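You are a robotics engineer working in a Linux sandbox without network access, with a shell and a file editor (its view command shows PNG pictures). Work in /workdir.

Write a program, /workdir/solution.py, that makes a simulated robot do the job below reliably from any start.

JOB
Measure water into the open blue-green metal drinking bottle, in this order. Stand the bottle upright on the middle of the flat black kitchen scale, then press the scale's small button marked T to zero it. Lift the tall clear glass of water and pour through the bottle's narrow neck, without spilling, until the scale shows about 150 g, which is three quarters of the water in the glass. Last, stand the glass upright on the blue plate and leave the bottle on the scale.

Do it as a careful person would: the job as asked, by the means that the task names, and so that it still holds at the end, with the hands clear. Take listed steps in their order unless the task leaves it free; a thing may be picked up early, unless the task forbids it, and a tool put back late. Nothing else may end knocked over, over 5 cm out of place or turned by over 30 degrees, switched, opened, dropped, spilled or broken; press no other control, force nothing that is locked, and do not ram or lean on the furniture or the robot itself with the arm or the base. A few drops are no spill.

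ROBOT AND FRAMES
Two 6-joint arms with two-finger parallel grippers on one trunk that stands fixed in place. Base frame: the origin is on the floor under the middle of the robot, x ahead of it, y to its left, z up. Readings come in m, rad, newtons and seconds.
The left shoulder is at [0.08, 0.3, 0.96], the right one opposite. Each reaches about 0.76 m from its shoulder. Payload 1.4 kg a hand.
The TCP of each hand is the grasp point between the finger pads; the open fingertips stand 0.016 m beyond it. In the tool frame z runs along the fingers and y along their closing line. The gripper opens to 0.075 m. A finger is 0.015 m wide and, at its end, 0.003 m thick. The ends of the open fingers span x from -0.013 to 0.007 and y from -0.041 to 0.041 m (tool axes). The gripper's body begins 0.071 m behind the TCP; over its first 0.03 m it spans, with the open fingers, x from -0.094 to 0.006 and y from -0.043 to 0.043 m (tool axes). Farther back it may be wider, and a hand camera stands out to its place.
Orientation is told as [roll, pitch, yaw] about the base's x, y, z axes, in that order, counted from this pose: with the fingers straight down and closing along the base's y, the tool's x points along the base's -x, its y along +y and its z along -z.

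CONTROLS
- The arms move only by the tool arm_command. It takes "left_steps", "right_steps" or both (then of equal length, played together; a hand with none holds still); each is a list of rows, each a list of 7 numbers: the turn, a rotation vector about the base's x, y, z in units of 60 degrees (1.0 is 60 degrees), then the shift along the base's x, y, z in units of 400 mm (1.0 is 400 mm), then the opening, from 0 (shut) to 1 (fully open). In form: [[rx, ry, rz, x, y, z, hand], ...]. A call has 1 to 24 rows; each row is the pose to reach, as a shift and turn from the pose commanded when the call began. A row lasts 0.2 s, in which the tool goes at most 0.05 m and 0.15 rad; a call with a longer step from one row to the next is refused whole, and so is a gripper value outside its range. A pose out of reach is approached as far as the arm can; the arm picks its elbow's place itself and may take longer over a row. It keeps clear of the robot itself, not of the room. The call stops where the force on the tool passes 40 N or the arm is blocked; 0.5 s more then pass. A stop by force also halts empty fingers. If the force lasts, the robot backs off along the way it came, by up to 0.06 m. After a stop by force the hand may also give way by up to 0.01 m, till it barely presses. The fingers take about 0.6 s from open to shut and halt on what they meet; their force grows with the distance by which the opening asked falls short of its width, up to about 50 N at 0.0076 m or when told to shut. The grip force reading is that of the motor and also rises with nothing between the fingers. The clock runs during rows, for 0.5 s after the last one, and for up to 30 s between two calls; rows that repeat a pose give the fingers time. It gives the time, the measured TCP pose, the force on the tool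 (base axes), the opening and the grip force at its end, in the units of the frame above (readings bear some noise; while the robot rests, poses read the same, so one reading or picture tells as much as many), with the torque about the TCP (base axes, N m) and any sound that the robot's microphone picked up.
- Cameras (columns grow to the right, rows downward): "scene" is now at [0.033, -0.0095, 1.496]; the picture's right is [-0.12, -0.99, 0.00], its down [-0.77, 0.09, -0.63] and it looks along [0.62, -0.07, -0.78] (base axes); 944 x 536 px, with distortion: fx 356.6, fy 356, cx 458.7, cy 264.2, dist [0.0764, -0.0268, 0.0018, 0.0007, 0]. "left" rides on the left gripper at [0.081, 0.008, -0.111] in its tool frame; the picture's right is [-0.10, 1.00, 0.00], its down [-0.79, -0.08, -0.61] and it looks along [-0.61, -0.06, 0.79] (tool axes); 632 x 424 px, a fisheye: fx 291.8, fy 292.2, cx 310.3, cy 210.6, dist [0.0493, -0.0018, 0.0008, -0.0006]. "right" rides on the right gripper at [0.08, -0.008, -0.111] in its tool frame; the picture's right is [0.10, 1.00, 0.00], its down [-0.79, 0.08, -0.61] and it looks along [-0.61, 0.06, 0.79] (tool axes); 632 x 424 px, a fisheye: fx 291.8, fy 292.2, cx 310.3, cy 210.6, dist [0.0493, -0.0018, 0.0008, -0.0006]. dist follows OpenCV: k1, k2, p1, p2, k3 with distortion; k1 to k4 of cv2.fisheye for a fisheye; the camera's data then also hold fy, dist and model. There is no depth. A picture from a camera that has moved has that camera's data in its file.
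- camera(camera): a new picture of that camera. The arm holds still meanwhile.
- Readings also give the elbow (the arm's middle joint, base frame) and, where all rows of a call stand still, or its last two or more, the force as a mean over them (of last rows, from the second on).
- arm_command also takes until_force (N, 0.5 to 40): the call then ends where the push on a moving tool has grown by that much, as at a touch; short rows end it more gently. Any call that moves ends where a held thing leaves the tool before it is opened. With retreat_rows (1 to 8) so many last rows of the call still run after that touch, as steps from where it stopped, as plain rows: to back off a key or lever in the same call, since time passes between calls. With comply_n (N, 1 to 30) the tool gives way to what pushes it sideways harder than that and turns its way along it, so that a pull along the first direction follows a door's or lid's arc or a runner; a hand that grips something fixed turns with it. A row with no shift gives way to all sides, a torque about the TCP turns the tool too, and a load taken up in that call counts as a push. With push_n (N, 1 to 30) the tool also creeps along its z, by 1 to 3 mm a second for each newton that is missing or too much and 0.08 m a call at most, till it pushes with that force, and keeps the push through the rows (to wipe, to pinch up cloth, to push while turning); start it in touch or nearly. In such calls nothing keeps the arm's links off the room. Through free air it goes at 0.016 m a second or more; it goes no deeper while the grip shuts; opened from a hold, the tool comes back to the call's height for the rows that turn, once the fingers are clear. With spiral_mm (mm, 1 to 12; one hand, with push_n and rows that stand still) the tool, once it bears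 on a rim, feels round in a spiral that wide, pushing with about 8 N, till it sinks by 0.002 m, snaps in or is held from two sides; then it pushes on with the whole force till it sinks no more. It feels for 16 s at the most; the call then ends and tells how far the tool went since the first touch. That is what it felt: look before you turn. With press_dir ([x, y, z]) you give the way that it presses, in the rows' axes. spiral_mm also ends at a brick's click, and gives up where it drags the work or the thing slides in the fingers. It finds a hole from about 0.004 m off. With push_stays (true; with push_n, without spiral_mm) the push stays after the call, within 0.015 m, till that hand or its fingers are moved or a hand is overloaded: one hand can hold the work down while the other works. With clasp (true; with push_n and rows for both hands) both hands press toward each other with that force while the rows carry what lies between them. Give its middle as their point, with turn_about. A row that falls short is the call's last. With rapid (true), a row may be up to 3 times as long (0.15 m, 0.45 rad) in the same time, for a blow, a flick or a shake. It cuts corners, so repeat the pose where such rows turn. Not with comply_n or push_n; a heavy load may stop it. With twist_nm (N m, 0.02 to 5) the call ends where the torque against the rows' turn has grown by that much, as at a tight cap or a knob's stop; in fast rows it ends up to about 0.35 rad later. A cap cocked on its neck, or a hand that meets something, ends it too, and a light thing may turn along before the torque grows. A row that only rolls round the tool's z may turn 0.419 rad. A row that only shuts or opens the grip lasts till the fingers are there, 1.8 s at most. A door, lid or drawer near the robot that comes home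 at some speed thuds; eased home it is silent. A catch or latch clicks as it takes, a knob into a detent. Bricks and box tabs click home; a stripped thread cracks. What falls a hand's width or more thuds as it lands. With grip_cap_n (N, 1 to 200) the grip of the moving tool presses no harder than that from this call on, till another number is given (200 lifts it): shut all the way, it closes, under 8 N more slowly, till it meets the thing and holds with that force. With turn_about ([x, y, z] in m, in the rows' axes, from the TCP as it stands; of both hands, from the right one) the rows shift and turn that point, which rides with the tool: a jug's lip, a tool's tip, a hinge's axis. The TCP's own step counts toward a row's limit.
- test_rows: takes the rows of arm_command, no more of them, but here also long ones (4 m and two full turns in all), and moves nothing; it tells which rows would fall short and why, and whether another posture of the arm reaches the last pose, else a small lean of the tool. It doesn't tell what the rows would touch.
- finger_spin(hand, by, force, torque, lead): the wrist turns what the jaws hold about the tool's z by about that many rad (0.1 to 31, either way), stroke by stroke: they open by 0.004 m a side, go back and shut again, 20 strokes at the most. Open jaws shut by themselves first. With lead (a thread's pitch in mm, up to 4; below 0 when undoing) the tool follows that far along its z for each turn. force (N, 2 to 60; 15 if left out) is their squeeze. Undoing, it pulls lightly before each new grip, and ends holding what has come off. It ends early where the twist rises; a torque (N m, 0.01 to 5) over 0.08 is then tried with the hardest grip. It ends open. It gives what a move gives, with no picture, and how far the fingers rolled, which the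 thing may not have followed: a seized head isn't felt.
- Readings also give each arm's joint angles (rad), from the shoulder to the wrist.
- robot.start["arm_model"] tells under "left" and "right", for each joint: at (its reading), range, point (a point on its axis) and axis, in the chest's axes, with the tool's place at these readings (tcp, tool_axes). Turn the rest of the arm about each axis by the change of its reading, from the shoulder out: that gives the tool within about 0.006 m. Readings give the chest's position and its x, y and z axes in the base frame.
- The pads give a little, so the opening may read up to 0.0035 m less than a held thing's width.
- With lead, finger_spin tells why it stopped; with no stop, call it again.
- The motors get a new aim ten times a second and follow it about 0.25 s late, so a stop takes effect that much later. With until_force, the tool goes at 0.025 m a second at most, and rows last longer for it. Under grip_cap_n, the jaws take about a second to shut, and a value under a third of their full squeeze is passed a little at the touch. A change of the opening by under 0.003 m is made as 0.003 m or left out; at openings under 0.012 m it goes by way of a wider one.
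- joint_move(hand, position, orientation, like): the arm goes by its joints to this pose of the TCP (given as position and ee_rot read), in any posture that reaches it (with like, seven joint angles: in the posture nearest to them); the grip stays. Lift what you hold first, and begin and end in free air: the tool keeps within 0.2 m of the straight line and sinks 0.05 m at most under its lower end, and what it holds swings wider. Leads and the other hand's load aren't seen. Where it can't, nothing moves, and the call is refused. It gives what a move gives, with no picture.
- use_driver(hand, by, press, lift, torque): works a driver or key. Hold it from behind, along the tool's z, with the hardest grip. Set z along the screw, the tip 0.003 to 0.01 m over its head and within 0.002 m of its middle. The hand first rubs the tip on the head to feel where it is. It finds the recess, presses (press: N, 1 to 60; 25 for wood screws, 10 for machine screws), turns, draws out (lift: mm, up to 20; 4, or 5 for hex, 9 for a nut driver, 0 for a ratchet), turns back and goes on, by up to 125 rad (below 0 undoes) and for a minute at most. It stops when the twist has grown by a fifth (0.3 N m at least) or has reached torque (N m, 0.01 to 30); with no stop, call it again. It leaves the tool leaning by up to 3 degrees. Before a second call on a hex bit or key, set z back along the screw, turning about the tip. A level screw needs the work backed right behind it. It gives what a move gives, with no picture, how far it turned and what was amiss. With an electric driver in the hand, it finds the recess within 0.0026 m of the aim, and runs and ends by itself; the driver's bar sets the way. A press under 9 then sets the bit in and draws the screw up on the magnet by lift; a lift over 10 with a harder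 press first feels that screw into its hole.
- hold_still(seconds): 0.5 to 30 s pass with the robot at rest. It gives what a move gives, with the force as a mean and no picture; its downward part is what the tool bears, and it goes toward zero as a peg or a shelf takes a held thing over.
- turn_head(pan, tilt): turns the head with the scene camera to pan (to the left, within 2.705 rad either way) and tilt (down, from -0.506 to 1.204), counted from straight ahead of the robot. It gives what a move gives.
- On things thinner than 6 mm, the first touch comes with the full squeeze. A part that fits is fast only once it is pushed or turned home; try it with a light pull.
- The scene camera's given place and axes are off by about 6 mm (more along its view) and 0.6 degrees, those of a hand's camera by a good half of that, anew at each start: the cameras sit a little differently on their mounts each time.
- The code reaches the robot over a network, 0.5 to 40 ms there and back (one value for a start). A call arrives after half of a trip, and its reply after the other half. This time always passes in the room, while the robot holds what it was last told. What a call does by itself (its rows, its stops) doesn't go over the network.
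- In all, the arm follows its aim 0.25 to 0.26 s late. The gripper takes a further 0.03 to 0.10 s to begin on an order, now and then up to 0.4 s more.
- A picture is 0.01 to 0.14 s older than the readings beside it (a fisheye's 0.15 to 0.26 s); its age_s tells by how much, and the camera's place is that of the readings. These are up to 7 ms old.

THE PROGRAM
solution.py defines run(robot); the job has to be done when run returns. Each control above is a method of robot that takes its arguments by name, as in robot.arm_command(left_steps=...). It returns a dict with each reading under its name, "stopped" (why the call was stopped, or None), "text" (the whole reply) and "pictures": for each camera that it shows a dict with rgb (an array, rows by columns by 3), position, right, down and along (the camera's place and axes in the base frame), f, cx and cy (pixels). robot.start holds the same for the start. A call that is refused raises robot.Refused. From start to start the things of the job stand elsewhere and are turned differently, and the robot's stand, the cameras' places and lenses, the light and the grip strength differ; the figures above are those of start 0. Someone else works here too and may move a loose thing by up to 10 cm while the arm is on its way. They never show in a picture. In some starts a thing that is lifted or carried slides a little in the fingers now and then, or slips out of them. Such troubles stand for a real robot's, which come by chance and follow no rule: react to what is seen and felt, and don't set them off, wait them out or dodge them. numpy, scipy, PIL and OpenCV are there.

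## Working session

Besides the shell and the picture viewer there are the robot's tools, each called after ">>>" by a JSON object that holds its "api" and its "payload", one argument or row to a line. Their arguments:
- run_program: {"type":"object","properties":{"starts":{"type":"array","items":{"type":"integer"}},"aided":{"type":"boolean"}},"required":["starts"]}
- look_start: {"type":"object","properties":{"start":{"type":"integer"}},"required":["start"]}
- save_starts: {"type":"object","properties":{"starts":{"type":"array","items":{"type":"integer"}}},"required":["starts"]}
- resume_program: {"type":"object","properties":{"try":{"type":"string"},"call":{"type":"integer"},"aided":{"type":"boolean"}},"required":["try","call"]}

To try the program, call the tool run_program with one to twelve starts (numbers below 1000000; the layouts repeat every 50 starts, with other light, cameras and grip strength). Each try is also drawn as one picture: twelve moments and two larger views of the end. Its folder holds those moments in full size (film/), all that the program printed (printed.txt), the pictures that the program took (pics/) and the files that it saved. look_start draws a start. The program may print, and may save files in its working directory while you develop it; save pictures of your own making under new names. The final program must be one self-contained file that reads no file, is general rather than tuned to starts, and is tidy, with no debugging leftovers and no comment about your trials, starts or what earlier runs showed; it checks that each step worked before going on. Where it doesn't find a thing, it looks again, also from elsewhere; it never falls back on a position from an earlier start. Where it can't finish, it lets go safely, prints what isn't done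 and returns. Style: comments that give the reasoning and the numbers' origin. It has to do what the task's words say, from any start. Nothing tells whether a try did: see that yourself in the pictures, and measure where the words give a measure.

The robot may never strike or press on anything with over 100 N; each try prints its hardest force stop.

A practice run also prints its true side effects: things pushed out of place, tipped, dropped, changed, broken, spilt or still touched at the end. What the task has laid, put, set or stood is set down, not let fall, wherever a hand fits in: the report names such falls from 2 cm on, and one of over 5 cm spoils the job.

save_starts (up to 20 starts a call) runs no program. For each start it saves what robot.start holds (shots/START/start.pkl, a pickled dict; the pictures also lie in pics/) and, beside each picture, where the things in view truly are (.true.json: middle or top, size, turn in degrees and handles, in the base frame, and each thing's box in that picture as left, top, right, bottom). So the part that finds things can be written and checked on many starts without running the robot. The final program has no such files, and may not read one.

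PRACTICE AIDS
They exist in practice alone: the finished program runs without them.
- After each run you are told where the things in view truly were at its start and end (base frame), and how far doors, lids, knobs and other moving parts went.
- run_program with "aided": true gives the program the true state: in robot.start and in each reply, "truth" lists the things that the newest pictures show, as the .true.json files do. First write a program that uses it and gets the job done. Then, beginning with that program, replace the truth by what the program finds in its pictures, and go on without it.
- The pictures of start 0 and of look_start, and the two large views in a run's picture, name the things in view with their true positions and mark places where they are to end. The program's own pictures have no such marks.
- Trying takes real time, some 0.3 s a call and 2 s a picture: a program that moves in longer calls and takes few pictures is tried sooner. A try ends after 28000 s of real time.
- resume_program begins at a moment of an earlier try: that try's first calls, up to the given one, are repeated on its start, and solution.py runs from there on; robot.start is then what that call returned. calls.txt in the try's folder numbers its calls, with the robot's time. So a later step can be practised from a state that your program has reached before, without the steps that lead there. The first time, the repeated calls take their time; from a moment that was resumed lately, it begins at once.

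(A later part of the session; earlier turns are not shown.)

View /workdir/pics/m.png

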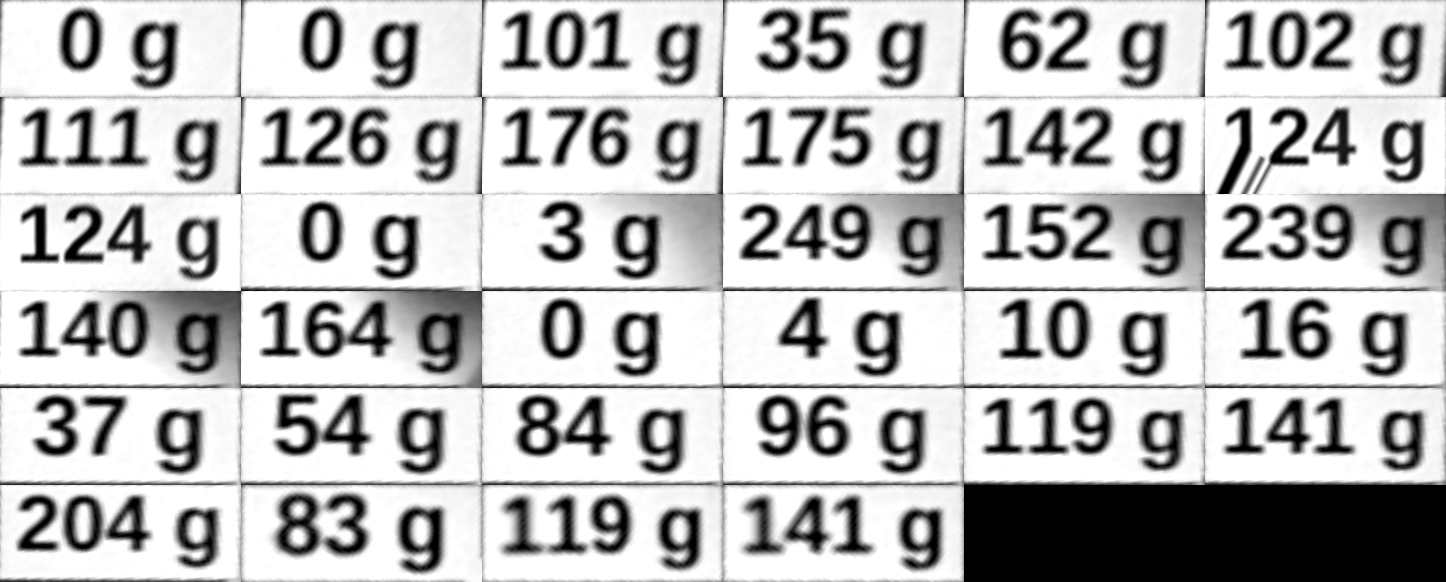

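```bash
cd /workdir && ls -la . src dev && cat build.py && cat src/a_vision.py
```

```text
.:
total 92
drwxr-xr-x  8 agent agent  4096 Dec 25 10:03 .
drwxr-xr-x 22 root  root   4096 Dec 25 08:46 ..
-rw-r--r--  1 agent agent   460 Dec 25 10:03 build.py
drwxr-xr-x  3 agent agent  4096 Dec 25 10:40 dev
drwxr-xr-x  2 agent agent  4096 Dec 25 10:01 pics
drwxr-xr-x 10 agent agent  4096 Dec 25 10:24 runs
drwxr-xr-x 42 agent agent  4096 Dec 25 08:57 shots
-rw-r--r--  1 agent agent 45789 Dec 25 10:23 solution.py
drwxr-xr-x  2 agent agent  4096 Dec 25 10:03 src
drwxr-xr-x  3 agent agent  4096 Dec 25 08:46 start0
-rw-r--r--  1 agent agent   641 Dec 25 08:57 tab.py
-rw-r--r--  1 agent agent   708 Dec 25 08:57 tab2.py

dev:
total 6320
drwxr-xr-x 3 agent agent    4096 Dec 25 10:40 .
drwxr-xr-x 8 agent agent    4096 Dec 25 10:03 ..
drwxr-xr-x 2 agent agent    4096 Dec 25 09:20 __pycache__
-rw-r--r-- 1 agent agent    2209 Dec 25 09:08 cal1.py
-rw-r--r-- 1 agent agent    1212 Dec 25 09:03 cam.py
-rw-r--r-- 1 agent agent    1251 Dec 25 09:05 col.py
-rw-r--r-- 1 agent agent    2630 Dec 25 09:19 ctl.py
-rw-r--r-- 1 agent agent    1060 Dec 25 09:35 disp.py
-rw-r--r-- 1 agent agent     783 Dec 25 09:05 fing.py
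-rw-r--r-- 1 agent agent    1217 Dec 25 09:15 fing2.py
-rw-r--r-- 1 agent agent    2555 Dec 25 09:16 fing3.py
-rw-r--r-- 1 agent agent    1369 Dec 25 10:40 glyph.py
-rw-r--r-- 1 agent agent 6360298 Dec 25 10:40 glyphs.pkl
-rw-r--r-- 1 agent agent    1980 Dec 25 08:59 kin.py
-rw-r--r-- 1 agent agent    1056 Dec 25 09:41 lib.py
-rw-r--r-- 1 agent agent     978 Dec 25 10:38 lip.py
-rw-r--r-- 1 agent agent     610 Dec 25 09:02 mont.py
-rw-r--r-- 1 agent agent     743 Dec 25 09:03 ov.py
-rw-r--r-- 1 agent agent    1346 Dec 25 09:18 reach.py
-rw-r--r-- 1 agent agent     654 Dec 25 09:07 rect.py
-rw-r--r-- 1 agent agent    1230 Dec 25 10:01 show.py
-rw-r--r-- 1 agent agent     929 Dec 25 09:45 t_plan.py
-rw-r--r-- 1 agent agent     949 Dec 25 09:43 t_survey.py
-rw-r--r-- 1 agent agent     705 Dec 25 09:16 tau.py
-rw-r--r-- 1 agent agent    1688 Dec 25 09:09 things.py
-rw-r--r-- 1 agent agent    9912 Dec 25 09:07 vis.py

src:
total 64
drwxr-xr-x 2 agent agent  4096 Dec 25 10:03 .
drwxr-xr-x 8 agent agent  4096 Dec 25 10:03 ..
-rw-r--r-- 1 agent agent 12047 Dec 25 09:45 a_vision.py
-rw-r--r-- 1 agent agent  8959 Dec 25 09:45 b_things.py
-rw-r--r-- 1 agent agent  7150 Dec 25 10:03 d_arm.py
-rw-r--r-- 1 agent agent 12501 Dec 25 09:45 f_job.py
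-rw-r--r-- 1 agent agent  3087 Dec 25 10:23 z_dev.py
-rw-r--r-- 1 agent agent  2016 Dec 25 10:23 zz_exp.py
import glob,sys
src=''.join(open(f).read() for f in sorted(glob.glob('/workdir/src/[a-y]_*.py')))
if sys.argv[1:]==['final']:
    src=''.join(l for l in src.splitlines(True) if '#DBG' not in l)
else:
    src+=''.join(open(f).read() for f in sorted(glob.glob('/workdir/src/z*.py')))+f"REPLAY = {(sys.argv[1],int(sys.argv[2])) if sys.argv[1:] else None}\n"
open('/workdir/solution.py','w').write(src);compile(src,'s','exec');print(len(src.splitlines()),'lines')
"""Weigh 150 g of water from a glass into a bottle.

The left hand stands the bottle on the scale, zeroes the scale and then watches the pour; the right
hand pours and stands the glass on the blue plate. The motors misread a hand's place by about a
centimetre, so every exact move is steered by fitting known outlines to the cameras' pictures.
Lengths are in m, angles in rad, and everything is in the base frame unless a comment says otherwise.
"""
import copy
import itertools

import cv2
import numpy as np
from scipy.spatial.transform import Rotation

X, Y, UP = np.eye(3)
DEG = np.pi / 180
COUNTER = 0.91  # standard height of a kitchen worktop; touch gives the last millimetres


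class Trouble(Exception):
    """A step did not work out."""


class Slipped(Trouble):
    """What a hand held has left it."""


# ---------------------------------------------------------------- geometry

def turn(vector):
    return cv2.Rodrigues(np.asarray(vector, float))[0]


def unturn(matrix):
    return Rotation.from_matrix(matrix).as_rotvec()


def size(vector):
    return float(np.linalg.norm(vector))


def unit(v):
    return v / (np.linalg.norm(v, axis=-1, keepdims=True) + 1e-12)


def ramp(x, zero, one):
    return np.clip((x - zero) / (one - zero), 0, 1)


def heading(angle):
    return np.stack([np.cos(angle), np.sin(angle), np.zeros_like(angle)], -1)


def bearing(v):
    return np.arctan2(v[..., 1], v[..., 0])


def attitude(yaw, down, roll=0.0):
    """Tool axes for fingers that point along yaw and down; unrolled, the camera hangs below."""
    return turn(yaw * UP) @ turn(down * Y) @ turn(roll * X) @ turn(90 * DEG * Y)


class Pose:
    """A place and axes, and for things of uncertain size some shape numbers."""

    def __init__(self, p=(0, 0, 0), R=np.eye(3)):
        self.p, self.R, self.shape = np.array(p, float), np.array(R, float), np.zeros(0)

    def __mul__(self, other):
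        return Pose(self.point(other.p), self.R @ other.R)

    def inverse(self):
        return Pose(-self.R.T @ self.p, self.R.T)

    def point(self, local):
        return np.asarray(local) @ self.R.T + self.p

    def shifted(self, by):
        return Pose(self.p + by, self.R)

    def become(self, other):
        self.p, self.R = other.p.copy(), other.R.copy()

    def nudge(self, d):
        self.p, self.R, self.shape = self.p + d[:3], turn(d[3:6]) @ self.R, self.shape + d[6:]

    @property
    def tilt(self):
        return np.arccos(np.clip(self.R[2, 2], -1, 1))


# ---------------------------------------------------------------- pictures

def sample(image, uv):
    """The image's values at the pixels uv, which may have any shape."""
    flat = uv.astype(np.float32).reshape(-1, 2)
    grid = np.pad(flat, ((0, -len(flat) % 512), (0, 0))).reshape(-1, 512, 2)
    out = cv2.remap(image, grid, None, cv2.INTER_LINEAR, borderMode=cv2.BORDER_REPLICATE)
    return out.reshape((-1,) + image.shape[2:])[:len(flat)].reshape(uv.shape[:-1] + image.shape[2:])


def camera_pose(picture):
    u, _, vt = np.linalg.svd(np.array([picture['right'], picture['down'], picture['along']]).T)
    return Pose(picture['position'], u @ vt)


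class View(Pose):
    """A picture. Its pose is that of the camera's carrier; mount leads from there to the lens."""

    def __init__(self, picture, carrier=None, mount=Pose()):
        carrier = carrier or camera_pose(picture)
        super().__init__(carrier.p, carrier.R)
        self.mount = mount
        self.focal = np.array([picture['f'], picture.get('fy', picture['f'])])
        self.centre = np.array([picture['cx'], picture['cy']])
        self.dist, self.fisheye = picture['dist'], picture['model'] == 'fisheye'
        # Worktop and walls fill the brighter part of every picture: scaling them to one grey
        # takes out the light's strength and the camera's colour cast.
        rgb = picture['rgb'].astype(np.float32)
        grey = rgb.mean(2)
        low, high = np.percentile(grey, [65, 92])
        self.rgb = (rgb * 180 / np.median(rgb[(grey >= low) & (grey <= high)], 0)).astype(np.float32)
        r, g, b = np.moveaxis(cv2.GaussianBlur(self.rgb, (0, 0), 0.8), 2, 0)
        grey, total = (r + g + b) / 3, r + g + b + 40  # the 40 keeps dark grain from passing as colour
        self.maps = {'teal': ramp((np.minimum(g, b) - r) / total, 0.04, 0.10) * ramp(g / (b + 1), 0.66, 0.74),
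                     'blue': ramp((b - g) / total, 0.06, 0.12) * ramp(b, 50, 80),
                     'dark': ramp(grey, 135, 55),
                     'light': ramp(grey, 70, 120)}
        self.usable = np.ones(grey.shape, np.float32)
        cv2.rectangle(self.usable, (0, 0), grey.shape[::-1], 0, 8)
        if self.fisheye:  # its corners are black
            v, u = np.indices(grey.shape)
            self.usable[np.hypot(u - self.centre[0], v - self.centre[1]) > 318] = 0

    @property
    def lens(self):
        return self * self.mount

    def project(self, points):
        """Pixels of points, by OpenCV's two lens models."""
        x, y, z = np.moveaxis(self.lens.inverse().point(points), -1, 0)
        k = self.dist
        if self.fisheye:
            r = np.hypot(x, y) + 1e-12
            t = np.minimum(np.arctan2(r, z), 1.5)
            gain = t * np.polyval([k[3], k[2], k[1], k[0], 1], t * t) / r
            return np.stack([x * gain, y * gain], -1) * self.focal + self.centre
        x, y = x / np.maximum(z, 1e-3), y / np.maximum(z, 1e-3)
        r2 = np.minimum(x * x + y * y, 3)
        gain = np.polyval([k[4], k[1], k[0], 1], r2)
        return np.stack([x * gain + 2 * k[2] * x * y + k[3] * (r2 + 2 * x * x),
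                         y * gain + 2 * k[3] * x * y + k[2] * (r2 + 2 * y * y)], -1) * self.focal + self.centre

    def trace(self, thing):
        """Each visible part of a thing's outline: number, colour, point numbers, points, pixels, normals."""
        eye = thing.inverse().point(self.lens.p)
        for part, (colour, (points, tangents, outward, shown)) in enumerate(thing.outline(eye)):
            points = thing.point(points)
            uv = self.project(points)
            along, out = (self.project(points + 1e-4 * d @ thing.R.T) - uv for d in (tangents, outward))
            normals = unit(along[:, ::-1] * [1, -1])
            normals *= np.where((out * normals).sum(1) < 0, -1, 1)[:, None]
            keep = np.flatnonzero(shown & (sample(self.usable, uv) > 0.9))
            if len(keep):
                yield part, colour, keep, points[keep], uv[keep], normals[keep]

    def edges(self, colour, uv, normals, reach):
        """Offset and weight of the best edge within reach pixels along each normal."""
        line = uv[:, None] + normals[:, None] * np.arange(-reach - 3, reach + 4)[:, None]
        across = normals[:, None, ::-1] * [-1, 1]
        rgb = sum(sample(self.rgb, line + k * across) for k in (-1, 0, 1)) / 3
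        if colour == 'line':  # a thin line that is darker than both its sides
            g = np.log(rgb.mean(-1) + 20)
            sharp = np.maximum(0, (g[:, :-4] + g[:, 4:]) / 2 - g[:, 2:-2])
            score = ramp(np.minimum(g[:, :-4], g[:, 4:]) - g[:, 2:-2], 0.02, 0.25)[:, 1:-1] + 0.1 * sharp[:, 1:-1]
        else:  # a sharp step with the colour inside and not outside
            sharp = np.linalg.norm(rgb[:, 3:-1] - rgb[:, 1:-3], axis=-1)
            m = sample(self.maps[colour], line)
            step = 0.75 * (m[:, :-6] + m[:, 1:-5] - m[:, 5:-1] - m[:, 6:])
            score = np.clip(step, 0, 1) * 1.3 * sharp[:, 1:-1] / (sharp[:, 1:-1] + 25)
        score = score * ((sharp[:, 1:-1] >= sharp[:, :-2]) & (sharp[:, 1:-1] >= sharp[:, 2:]))
        steps = np.arange(-reach, reach + 1)
        row, best = np.arange(len(uv)), np.argmax(score * (1 - 0.4 * (steps / reach) ** 2), 1)
        a, b, c = (sharp[row, best + k] for k in range(3))
        offset = steps[best] + np.clip(0.5 * (c - a) / np.maximum(2 * b - a - c, 1e-6), -0.5, 0.5)
        weight = np.minimum(score[row, best], 1) * (sample(self.usable, uv + normals * offset[:, None]) > 0.9)
        return offset, np.where(weight > 0.15, weight, 0)

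    def contrast(self, colour, inside, outside):
        """How well pairs of pixels straddle a border of this colour, from 0 to 1."""
        step = sample(self.maps[colour], inside) - sample(self.maps[colour], outside)
        return np.maximum(step, 0) * sample(self.usable, inside) * sample(self.usable, outside)

    def aim(self, things, span):
        """Turn the view about its lens, by up to span pixels, till the outlines meet most borders."""
        shifts = grid(span, span, 2)[:, :2]
        score = np.zeros(len(shifts))
        for thing in things:
            for _, colour, _, _, uv, normals in self.trace(thing):
                if colour in self.maps:
                    at = uv + shifts[:, None]
                    score += self.contrast(colour, at - 4 * normals, at + 4 * normals).sum(1)
        du, dv = shifts[np.argmax(score * (1 - 0.15 * (shifts ** 2).sum(1) / span ** 2))] / self.focal
        self.become(self.lens * Pose(R=turn([dv, -du, 0])) * self.mount.inverse())

    def hide(self, points):
        """Leave out what lies behind the convex body with these corners."""
        hull = cv2.convexHull(np.round(self.project(points)).astype(np.int32))
        cv2.fillConvexPoly(self.usable, hull, 0)


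def grid(half_x, half_y, step):
    x, y = np.meshgrid(*(np.arange(-half, half + step / 2, step) for half in (half_x, half_y)))
    return np.stack([x.ravel(), y.ravel(), np.zeros(x.size)], -1)


def fit(pairs, slack, reaches=(10, 7, 5, 4, 3, 2, 2)):
    """Move views and things till the outlines of the (view, thing) pairs lie on the pictures' edges.

    slack gives, for each that may move, how unsure its place, turn and shape are. This is a robust
    Gauss-Newton fit that looks for edges within fewer and fewer pixels. It returns for each pair the
    share of the outline that was found.
    """
    sigma = np.concatenate(list(slack.values()))
    first = dict(zip(slack, np.cumsum([0] + [len(s) for s in slack.values()])))
    moved = np.zeros(len(sigma))
    for reach in reaches:
        rows = []
        for number, (view, thing) in enumerate(pairs):
            for part, colour, keep, points, uv, normals in view.trace(thing):
                slope = np.stack([((view.project(points + 1e-5 * e) - uv) * normals).sum(1) / 1e-5
                                  for e in (X, Y, UP)], 1)
                jacobian = np.zeros((len(points), len(sigma)))
                for body, sign in ((view, -1), (thing, 1)):
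                    if body in slack:
                        jacobian[:, first[body]:first[body] + 6] = sign * np.c_[slope, np.cross(points - body.p, slope)]
                for k in range(len(slack.get(thing, ())) - 6):
                    thing.shape[k] += 1e-6
                    changed = thing.outline(thing.inverse().point(view.lens.p))[part][1][0][keep]
                    thing.shape[k] -= 1e-6
                    jacobian[:, first[thing] + 6 + k] = ((thing.point(changed) - points) * slope).sum(1) / 1e-6
                rows.append((jacobian * sigma, *view.edges(colour, uv, normals, reach), np.full(len(uv), number)))
        if not rows:
            return [0.0] * len(pairs)
        jacobian, offset, weight, owner = map(np.concatenate, zip(*rows))
        step = np.zeros(len(sigma))
        for width in (1, 0.5, 0.3, 0.2):  # edges that the rest disagrees with count less and less
            w = weight / (1 + ((offset - jacobian @ step) / max(0.6, width * reach)) ** 2) ** 2
            step = np.linalg.solve(jacobian.T @ (jacobian * w[:, None]) + np.eye(len(sigma)),
                                   jacobian.T @ (w * offset) - moved)
        moved += step
        for body, s in slack.items():
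            body.nudge(np.pad((step * sigma)[first[body]:first[body] + len(s)], (0, 6 + len(body.shape) - len(s))))
    found = (weight > 0) & (np.abs(offset - jacobian @ step) < 1.2)
    return [found[owner == number].sum() / max(20, (owner == number).sum()) for number in range(len(pairs))]
```

```bash
cd /workdir && cat src/b_things.py
```

```text
# ---------------------------------------------------------------- the things' outlines
# An outline is a list of (colour, [points, tangents, outward directions, shown]) in the thing's own
# frame, for an eye in that frame. The sizes were measured on the things themselves.

def joined(pieces):
    return [np.concatenate(column) for column in zip(*pieces)]


def stroke(a, b, outward, count, shown=True):
    share = (np.arange(count)[:, None] + 0.5) / count
    return a + (b - a) * share, np.tile(unit(b - a), (count, 1)), np.tile(outward, (count, 1)), np.full(count, shown)


def polygon(corners, step):
    """The border of a level polygon whose corners run anticlockwise."""
    corners = np.array(corners)
    return joined(stroke(a, b, np.cross(unit(b - a), UP), max(1, round(size(b - a) / step)))
                  for a, b in zip(corners, np.roll(corners, -1, 0)))


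def circle(radius, height, count):
    out = heading((np.arange(count) + 0.5) * 2 * np.pi / count)
    return radius * out + height * UP, np.cross(UP, out), out, np.ones(count, bool)


def lathe(profile, eye, counts):
    """The silhouette of a turned shape; profile runs (radius, height) from the foot's middle to the top's."""
    profile = np.array(profile)
    run = np.diff(profile, axis=0)
    normal = unit(run[:, ::-1] * [1, -1])
    pieces = []
    for k, count in enumerate(counts, 1):  # where the line of sight grazes each cone
        (radius, height), (nr, nh) = profile[k], normal[k]
        cosine = (nr * radius - nh * (eye[2] - height)) / (nr * np.hypot(*eye[:2]) + 1e-12)
        for side in (-1, 1):
            plane = np.array([heading(bearing(eye) + side * np.arccos(np.clip(cosine, -1, 1))), UP])
            pieces.append(stroke(profile[k] @ plane, profile[k + 1] @ plane, normal[k] @ plane, count, abs(cosine) < 1))
    for k in range(1, len(run)):  # where a convex rim has one face toward the eye and one away
        points, tangents, out, _ = circle(*profile[k], 48)
        faces = [nr * out + nh * UP for nr, nh in normal[k - 1:k + 1]]
        seen = [((eye - points) * face).sum(1) > 0 for face in faces]
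        convex = run[k - 1, 0] * run[k, 1] > run[k - 1, 1] * run[k, 0]
        pieces.append((points, tangents, faces[0] + faces[1], (seen[0] != seen[1]) & convex))
    return joined(pieces)


class Thing(Pose):
    """Something on the worktop; its origin is the middle of its foot."""
    yaws = ()  # turns worth trying in a search; none for round things
    slack = [0.01, 0.01, 0, 0, 0, 0]  # how far a fit may move it while it stands

    def scan(self, view, middle, half):
        """Spots round the middle, and at each the best yaw and how well the outline meets borders."""
        spots, eye = middle + grid(*half, 0.01), view.lens.p
        parts = [(colour, points[shown][::2], unit(outward[shown][::2]))
                 for colour, (points, _, outward, shown) in self.outline(eye - middle)]
        best, best_yaw = np.zeros(len(spots)), np.zeros(len(spots))
        # A round thing's silhouette turns with the line of sight.
        for yaw in self.yaws or [bearing(spots - eye) - bearing(middle - eye)]:
            ahead = np.broadcast_to(heading(yaw), spots.shape)[:, None]
            left = np.cross(UP, ahead)
            score = 0
            for colour, points, outward in parts:
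                pair = [view.project(spots[:, None] + q[:, :1] * ahead + q[:, 1:2] * left + q[:, 2:] * UP)
                        for q in (points - 0.008 * outward, points + 0.008 * outward)]
                score = score + view.contrast(colour, *pair).mean(1)
            best, best_yaw = np.maximum(score, best), np.where(score > best, yaw, best_yaw)
        return spots, best_yaw, best

    def locate(self, view, middle, half):
        """Go to the best place within half (along x and y) of the middle. Tells whether it shows there."""
        spots, yaws, score = self.scan(view, middle, half)
        trials = []
        for _ in range(5):
            k = np.argmax(score)
            score[np.linalg.norm(spots - spots[k], axis=1) < 0.025] = -1
            trial = type(self)(spots[k], turn(yaws[k] * UP))
            trial.shape = self.shape.copy()
            trials.append((fit([(view, trial)], {trial: trial.slack}, (7, 5, 4, 3, 2, 2))[0], trial))
        share, best = max(trials, key=lambda trial: trial[0])
        self.dbg = sorted(round(float(t[0]), 2) for t in trials if size(t[1].p - best.p) > .02 or t[1] is best)[::-1][:2]  #DBG
        if share >= self.least:
            self.become(best)
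            self.shape = best.shape
        return share >= self.least


class Bottle(Thing):
    name, radius, height, least = 'bottle', 0.0337, 0.195, 0.45
    grip_height = 0.11  # on the straight body, above the centre of mass

    def outline(self, eye):
        profile = [(0, 0), (0.030, 0), (0.032, 0.0025), (0.0337, 0.008), (0.0336, 0.149), (0.031, 0.1633),
                   (0.0269, 0.1715), (0.0228, 0.1776), (0.0223, self.height), (0, self.height)]
        return [('teal', lathe(profile, eye, (1, 1, 24, 2, 2, 1, 3)))]


class Glass(Thing):
    """Clear glass hardly shows. The water in it looks dark, and from above the rim is a thin line."""
    name, radius, height, least = 'glass', 0.031, 0.15, 0.55
    grip_height = 0.097  # just high enough for the camera under the hand to clear the worktop
    floor, bore = 0.014, 0.029
    slack = Thing.slack + [0.01]

    def __init__(self, *pose):
        super().__init__(*pose)
        self.shape = np.array([0.09])  # the water's level; this one is 200 ml

    def outline(self, eye):
        level = self.shape[0]
        if eye[2] < 0.3:
            return [('dark', lathe([(0, self.floor), (0.0285, self.floor), (0.0292, level), (0, level)], eye, (20,)))]
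        # From above, the water's sides merge with its shadow; the far edge of its surface stays clear.
        points, tangents, out, _ = circle(0.0292, level, 40)
        return [('dark', (points, tangents, out, out @ unit(eye * [1, 1, 0]) < 0.1)),
                ('line', circle(self.radius, self.height, 48))]

    def scan(self, view, middle, half):
        """Seen in the plane of its rim, the glass is a thin dark circle, with dark water under it."""
        step = 0.002
        spots = middle + grid(*half, step)
        plane = sample(view.rgb.mean(2), view.project(spots + self.height * UP))
        plane = np.log(plane + 20).reshape(-1, round(2 * half[0] / step) + 1)
        score = 0
        for x, y, _ in circle(1 / step, 0, 32)[0]:
            inner, on, outer = (cv2.warpAffine(plane, np.array([[1, 0, -r * x], [0, 1, -r * y]]), plane.shape[::-1],
                                               borderMode=cv2.BORDER_REPLICATE)
                                for r in self.radius + np.array([-0.004, 0, 0.004]))
            score = score + ramp(np.minimum(inner, outer) - on, 0, 0.08)
        water = sum(sample(view.maps['dark'], view.project(spots + self.shape[0] * share * UP)) for share in (0.4, 0.9))
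        return spots, np.zeros(len(spots)), score.ravel() * np.minimum(water, 1)


class Plate(Thing):
    name, radius, height, least = 'blue plate', 0.0997, 0.02, 0.45

    def outline(self, eye):
        return [('blue', circle(self.radius, self.height, 48))]


class Scale(Thing):
    """Its x runs from the display to the far end."""
    name, radius, height, least = 'scale', 0.11, 0.018, 0.45
    yaws = tuple(np.arange(-40, 41, 8) * DEG)
    slack = [0.01, 0.01, 0, 0, 0, 0.1]
    pan = np.array([0.018, 0, 0.018])
    button = np.array([-0.086, -0.055, 0.021])
    display = np.array([-0.086, 0, 0.0185])

    def outline(self, eye):
        signs = np.array([(1, 1, 0), (-1, 1, 0), (-1, -1, 0), (1, -1, 0)])
        corners = [sign * [0.089, 0.0647, 0] + 0.02 * heading((k + share) * np.pi / 2) + self.height * UP
                   for k, sign in enumerate(signs) for share in np.linspace(0, 1, 5)]
        body = polygon(corners, 0.008)
        body[0][((eye - body[0]) * body[2]).sum(1) > 0, 2] = 0.012  # on the near side the deck's lower edge shows
        return [('dark', body), ('light', polygon(self.display + signs * [0.0125, 0.0304, 0], 0.004))]


class Fingers(Pose):
    """The fingers' dark outline in the tool frame."""

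    def __init__(self, opening):
        super().__init__()
        self.opening = opening

    def outline(self, eye):
        # Up the inner edge, over the tip and down the outer edge; y counts from the pad.
        edge = np.array([(-0.0405, 0, -0.035), (-0.0109, 0, 0.0094), (-0.0001, 0, 0.017), (0.0035, 0.0014, 0.017),
                         (0.0066, 0.0021, 0.0111), (0.0073, 0.0059, -0.014), (0.0079, 0.016, -0.0393)])
        pieces = []
        for side in (-1, 1):
            q = (edge + self.opening / 2 * Y) * [1, side, 1]
            outward = [-side * Y] * 2 + [X + UP] + [side * Y] * 3
            pieces += map(stroke, q[:-1], q[1:], outward, (10, 4, 1, 3, 5, 10))
        return [('dark', joined(pieces))]
```

```bash
cd /workdir && cat src/d_arm.py
```

```text
# ---------------------------------------------------------------- the arms

# Balls (x, y, z, radius in the tool frame) round the camera, its bracket, the gripper and the wrist.
HAND = np.array([(0.088, 0, -0.117, 0.024), (0.04, 0, -0.12, 0.025), (-0.044, 0, -0.115, 0.045),
                 (-0.044, 0, -0.18, 0.04), (-0.08, 0.03, -0.085, 0.018), (-0.08, -0.03, -0.085, 0.018),
                 (-0.01, 0.035, -0.08, 0.018), (-0.01, -0.035, -0.08, 0.018)])
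FREE, CAREFUL = 0.2, 0.06  # top speeds in m/s; turns go at three times as many rad/s


def crowding(tool, things):
    """A cost that rises as the hand comes within 2 cm of the worktop or of the things."""
    balls = tool.point(HAND[:, :3])
    gaps = [balls[:, 2] - COUNTER]
    for thing in things:
        offset = balls - thing.p
        gaps.append(np.hypot(np.maximum(np.hypot(*offset[:, :2].T) - thing.radius, 0),
                             np.maximum(offset[:, 2] - thing.height, 0)))
    return float((np.maximum(1 - (np.array(gaps) - HAND[:, 3]).min(1) / 0.02, 0) ** 2).sum())


class Arm:
    """One arm, its camera, and what it holds."""

    def __init__(self, robot, side):
        self.robot, self.side, self.sign = robot, side, 1 if side == 'left' else -1
        self.readings = robot.start
        self.shoulder = np.array([0.06, 0.3 * self.sign, 0.96])  # where the first joint's axis is level with the second
        self.jaws = 1.0
        # True pose less read pose, as shift and turn in the arm's upright plane. Links droop, so
        # the first guess is low and nose down; every look corrects it.
        self.error = np.array([0.004, 0, -0.01, 0, 2.5 * DEG, 0])
        self.mount = None
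        self.load, self.hold = None, None  # the held thing, and its pose in the tool frame

    def reading(self, name):
        return np.array(self.readings[f'{self.side}_{name}'])

    def read_pose(self):
        return Pose(self.reading('position'),
                    Rotation.from_euler('xyz', self.reading('ee_rot')).as_matrix() @ np.diag([-1, 1, -1]))

    def plane(self):
        return turn(self.reading('joint angles')[0] * UP)

    def pose(self):
        pose = self.read_pose()
        pose.nudge(np.r_[self.plane() @ self.error[:3], self.plane() @ self.error[3:], []])
        return pose

    def learn(self, true):
        read, back = self.read_pose(), self.plane().T
        self.error = np.r_[back @ (true.p - read.p), back @ unturn(true.R @ read.R.T)]

    def toward(self, point):
        return bearing(point - self.shoulder)

    def strain(self, tool):
        """A cost that rises as the arm nears its limits and soars where a pose is out of reach.

        Lengths and limits are those of the arm model: shoulder, elbow and first wrist joint bend in
        one upright plane, and that plane holds the wrist's centre.
        """
        upper, fore, link = 0.264, 0.252, 0.074
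        wrist = tool.point([-0.044, 0, -0.167]) - self.shoulder
        ahead = heading(bearing(wrist))
        slope = np.arctan2(tool.R[2, 2], tool.R[:, 2] @ ahead)
        x, z = wrist @ ahead - 0.02 - link * np.cos(slope), wrist[2] - link * np.sin(slope)
        span = np.hypot(x, z)
        elbow = np.arccos(np.clip((span ** 2 + fore ** 2 - upper ** 2) / (2 * span * fore), -1, 1))
        bend = (np.arctan2(z, x) - elbow - slope) / DEG
        nearness = [(span - 0.49) / 0.02, (0.13 - span) / 0.04, (0.11 - wrist @ ahead) / 0.05,
                    (bend - 85) / 17, (-57 - bend) / 17]  # each is 1 at a limit
        return float((np.maximum(nearness, 0) ** 2).sum())

    def step(self, shift=np.zeros(3), spin=np.zeros(3), speed=CAREFUL, rest=0, **options):
        """Change the commanded pose by this much, easing in and out."""
        seconds = np.pi / 2 * max(size(shift), size(spin) / 3) / speed
        count = int(np.clip(np.ceil(seconds / 0.2), 1, 24 - rest))
        shares = list((1 - np.cos(np.pi * np.arange(1, count + 1) / count)) / 2) + [1] * rest
        rows = [[*map(float, share * np.r_[spin / (60 * DEG), shift / 0.4]), self.jaws] for share in shares]
        self.readings = self.robot.arm_command(**{self.side + '_steps': rows}, **options)
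        if self.load is not None and self.reading('opening') < 2 * self.load.radius - 0.012:
            raise Slipped(f'the {self.load.name} slipped out of the fingers')
        if self.load is not None:
            self.load.become(self.pose() * self.hold)

    def miss(self, target):
        pose = self.pose()
        return target.p - pose.p, unturn(target.R @ pose.R.T)

    def go(self, target, within=0.01, speed=CAREFUL, stride=0.3):
        """Bring the tool to the target. The soft joints fall short, so what is missing is asked for again."""
        tries = 0
        while tries < 7:
            shift, spin = self.miss(target)
            # Friction holds the arm over a centimetre up and down, so height gets more leeway.
            if size(shift * [1, 1, 0.6]) < within and size(spin) < max(5 * within, 0.8 * DEG):
                return True
            share = min(1, stride / max(size(shift), size(spin) / 3))
            tries += 1 if share == 1 else 0.3
            self.step(share * shift, share * spin, speed)
        return False

    def grip(self, jaws):
        self.jaws = jaws
        self.step(rest=4)

    def park(self):
        """Beside the shoulder, short of the worktop and out of the head camera's view."""
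        self.go(Pose(self.shoulder * [1, 1, 0] + [0.19, 0.1 * self.sign, COUNTER + 0.17],
                     attitude(0.45 * self.sign, 25 * DEG)), 0.03, FREE)

    def calibrate(self):
        """The camera sits a few millimetres off its stated place; the fingers in its picture tell how."""
        self.readings = self.robot.hold_still(seconds=0.5)
        picture = self.robot.camera(camera=self.side)['pictures'][self.side]
        stated = self.read_pose().inverse() * camera_pose(picture)
        fingers, trials = Fingers(self.reading('opening')), []
        for offset in grid(0.003, 0.003, 0.003):
            for depth in (-0.005, 0, 0.005):
                view = View(picture, Pose(offset + depth * UP), stated) if not trials else copy.copy(trials[0][1])
                view.become(Pose(offset + depth * UP))
                trials.append((fit([(view, fingers)], {view: [0.004] * 3 + [0.005] * 3}, (6, 4, 3, 2))[0], view))
        share, view = max(trials, key=lambda trial: trial[0])
        self.mount = view.lens if share > 0.6 else stated
        print(self.side, 'mount', round(share, 2), view.p * 1000, unturn(view.R) / DEG)  #DBG
        return share > 0.6

    def look(self):
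        """A picture from the hand at rest, with the gripper masked out."""
        self.readings = self.robot.hold_still(seconds=0.5)
        view = View(self.robot.camera(camera=self.side)['pictures'][self.side], self.pose(), self.mount)
        edge = Fingers(self.reading('opening')).outline(None)[0][1][0]
        for side in (-1, 1):
            view.hide(view.point(edge[side * edge[:, 1] >= 0]))
        view.hide(view.point([(x, y, z) for x, z in ((0.008, -0.045), (-0.03, -0.1)) for y in (-0.06, 0, 0.06)]))
        return view
```

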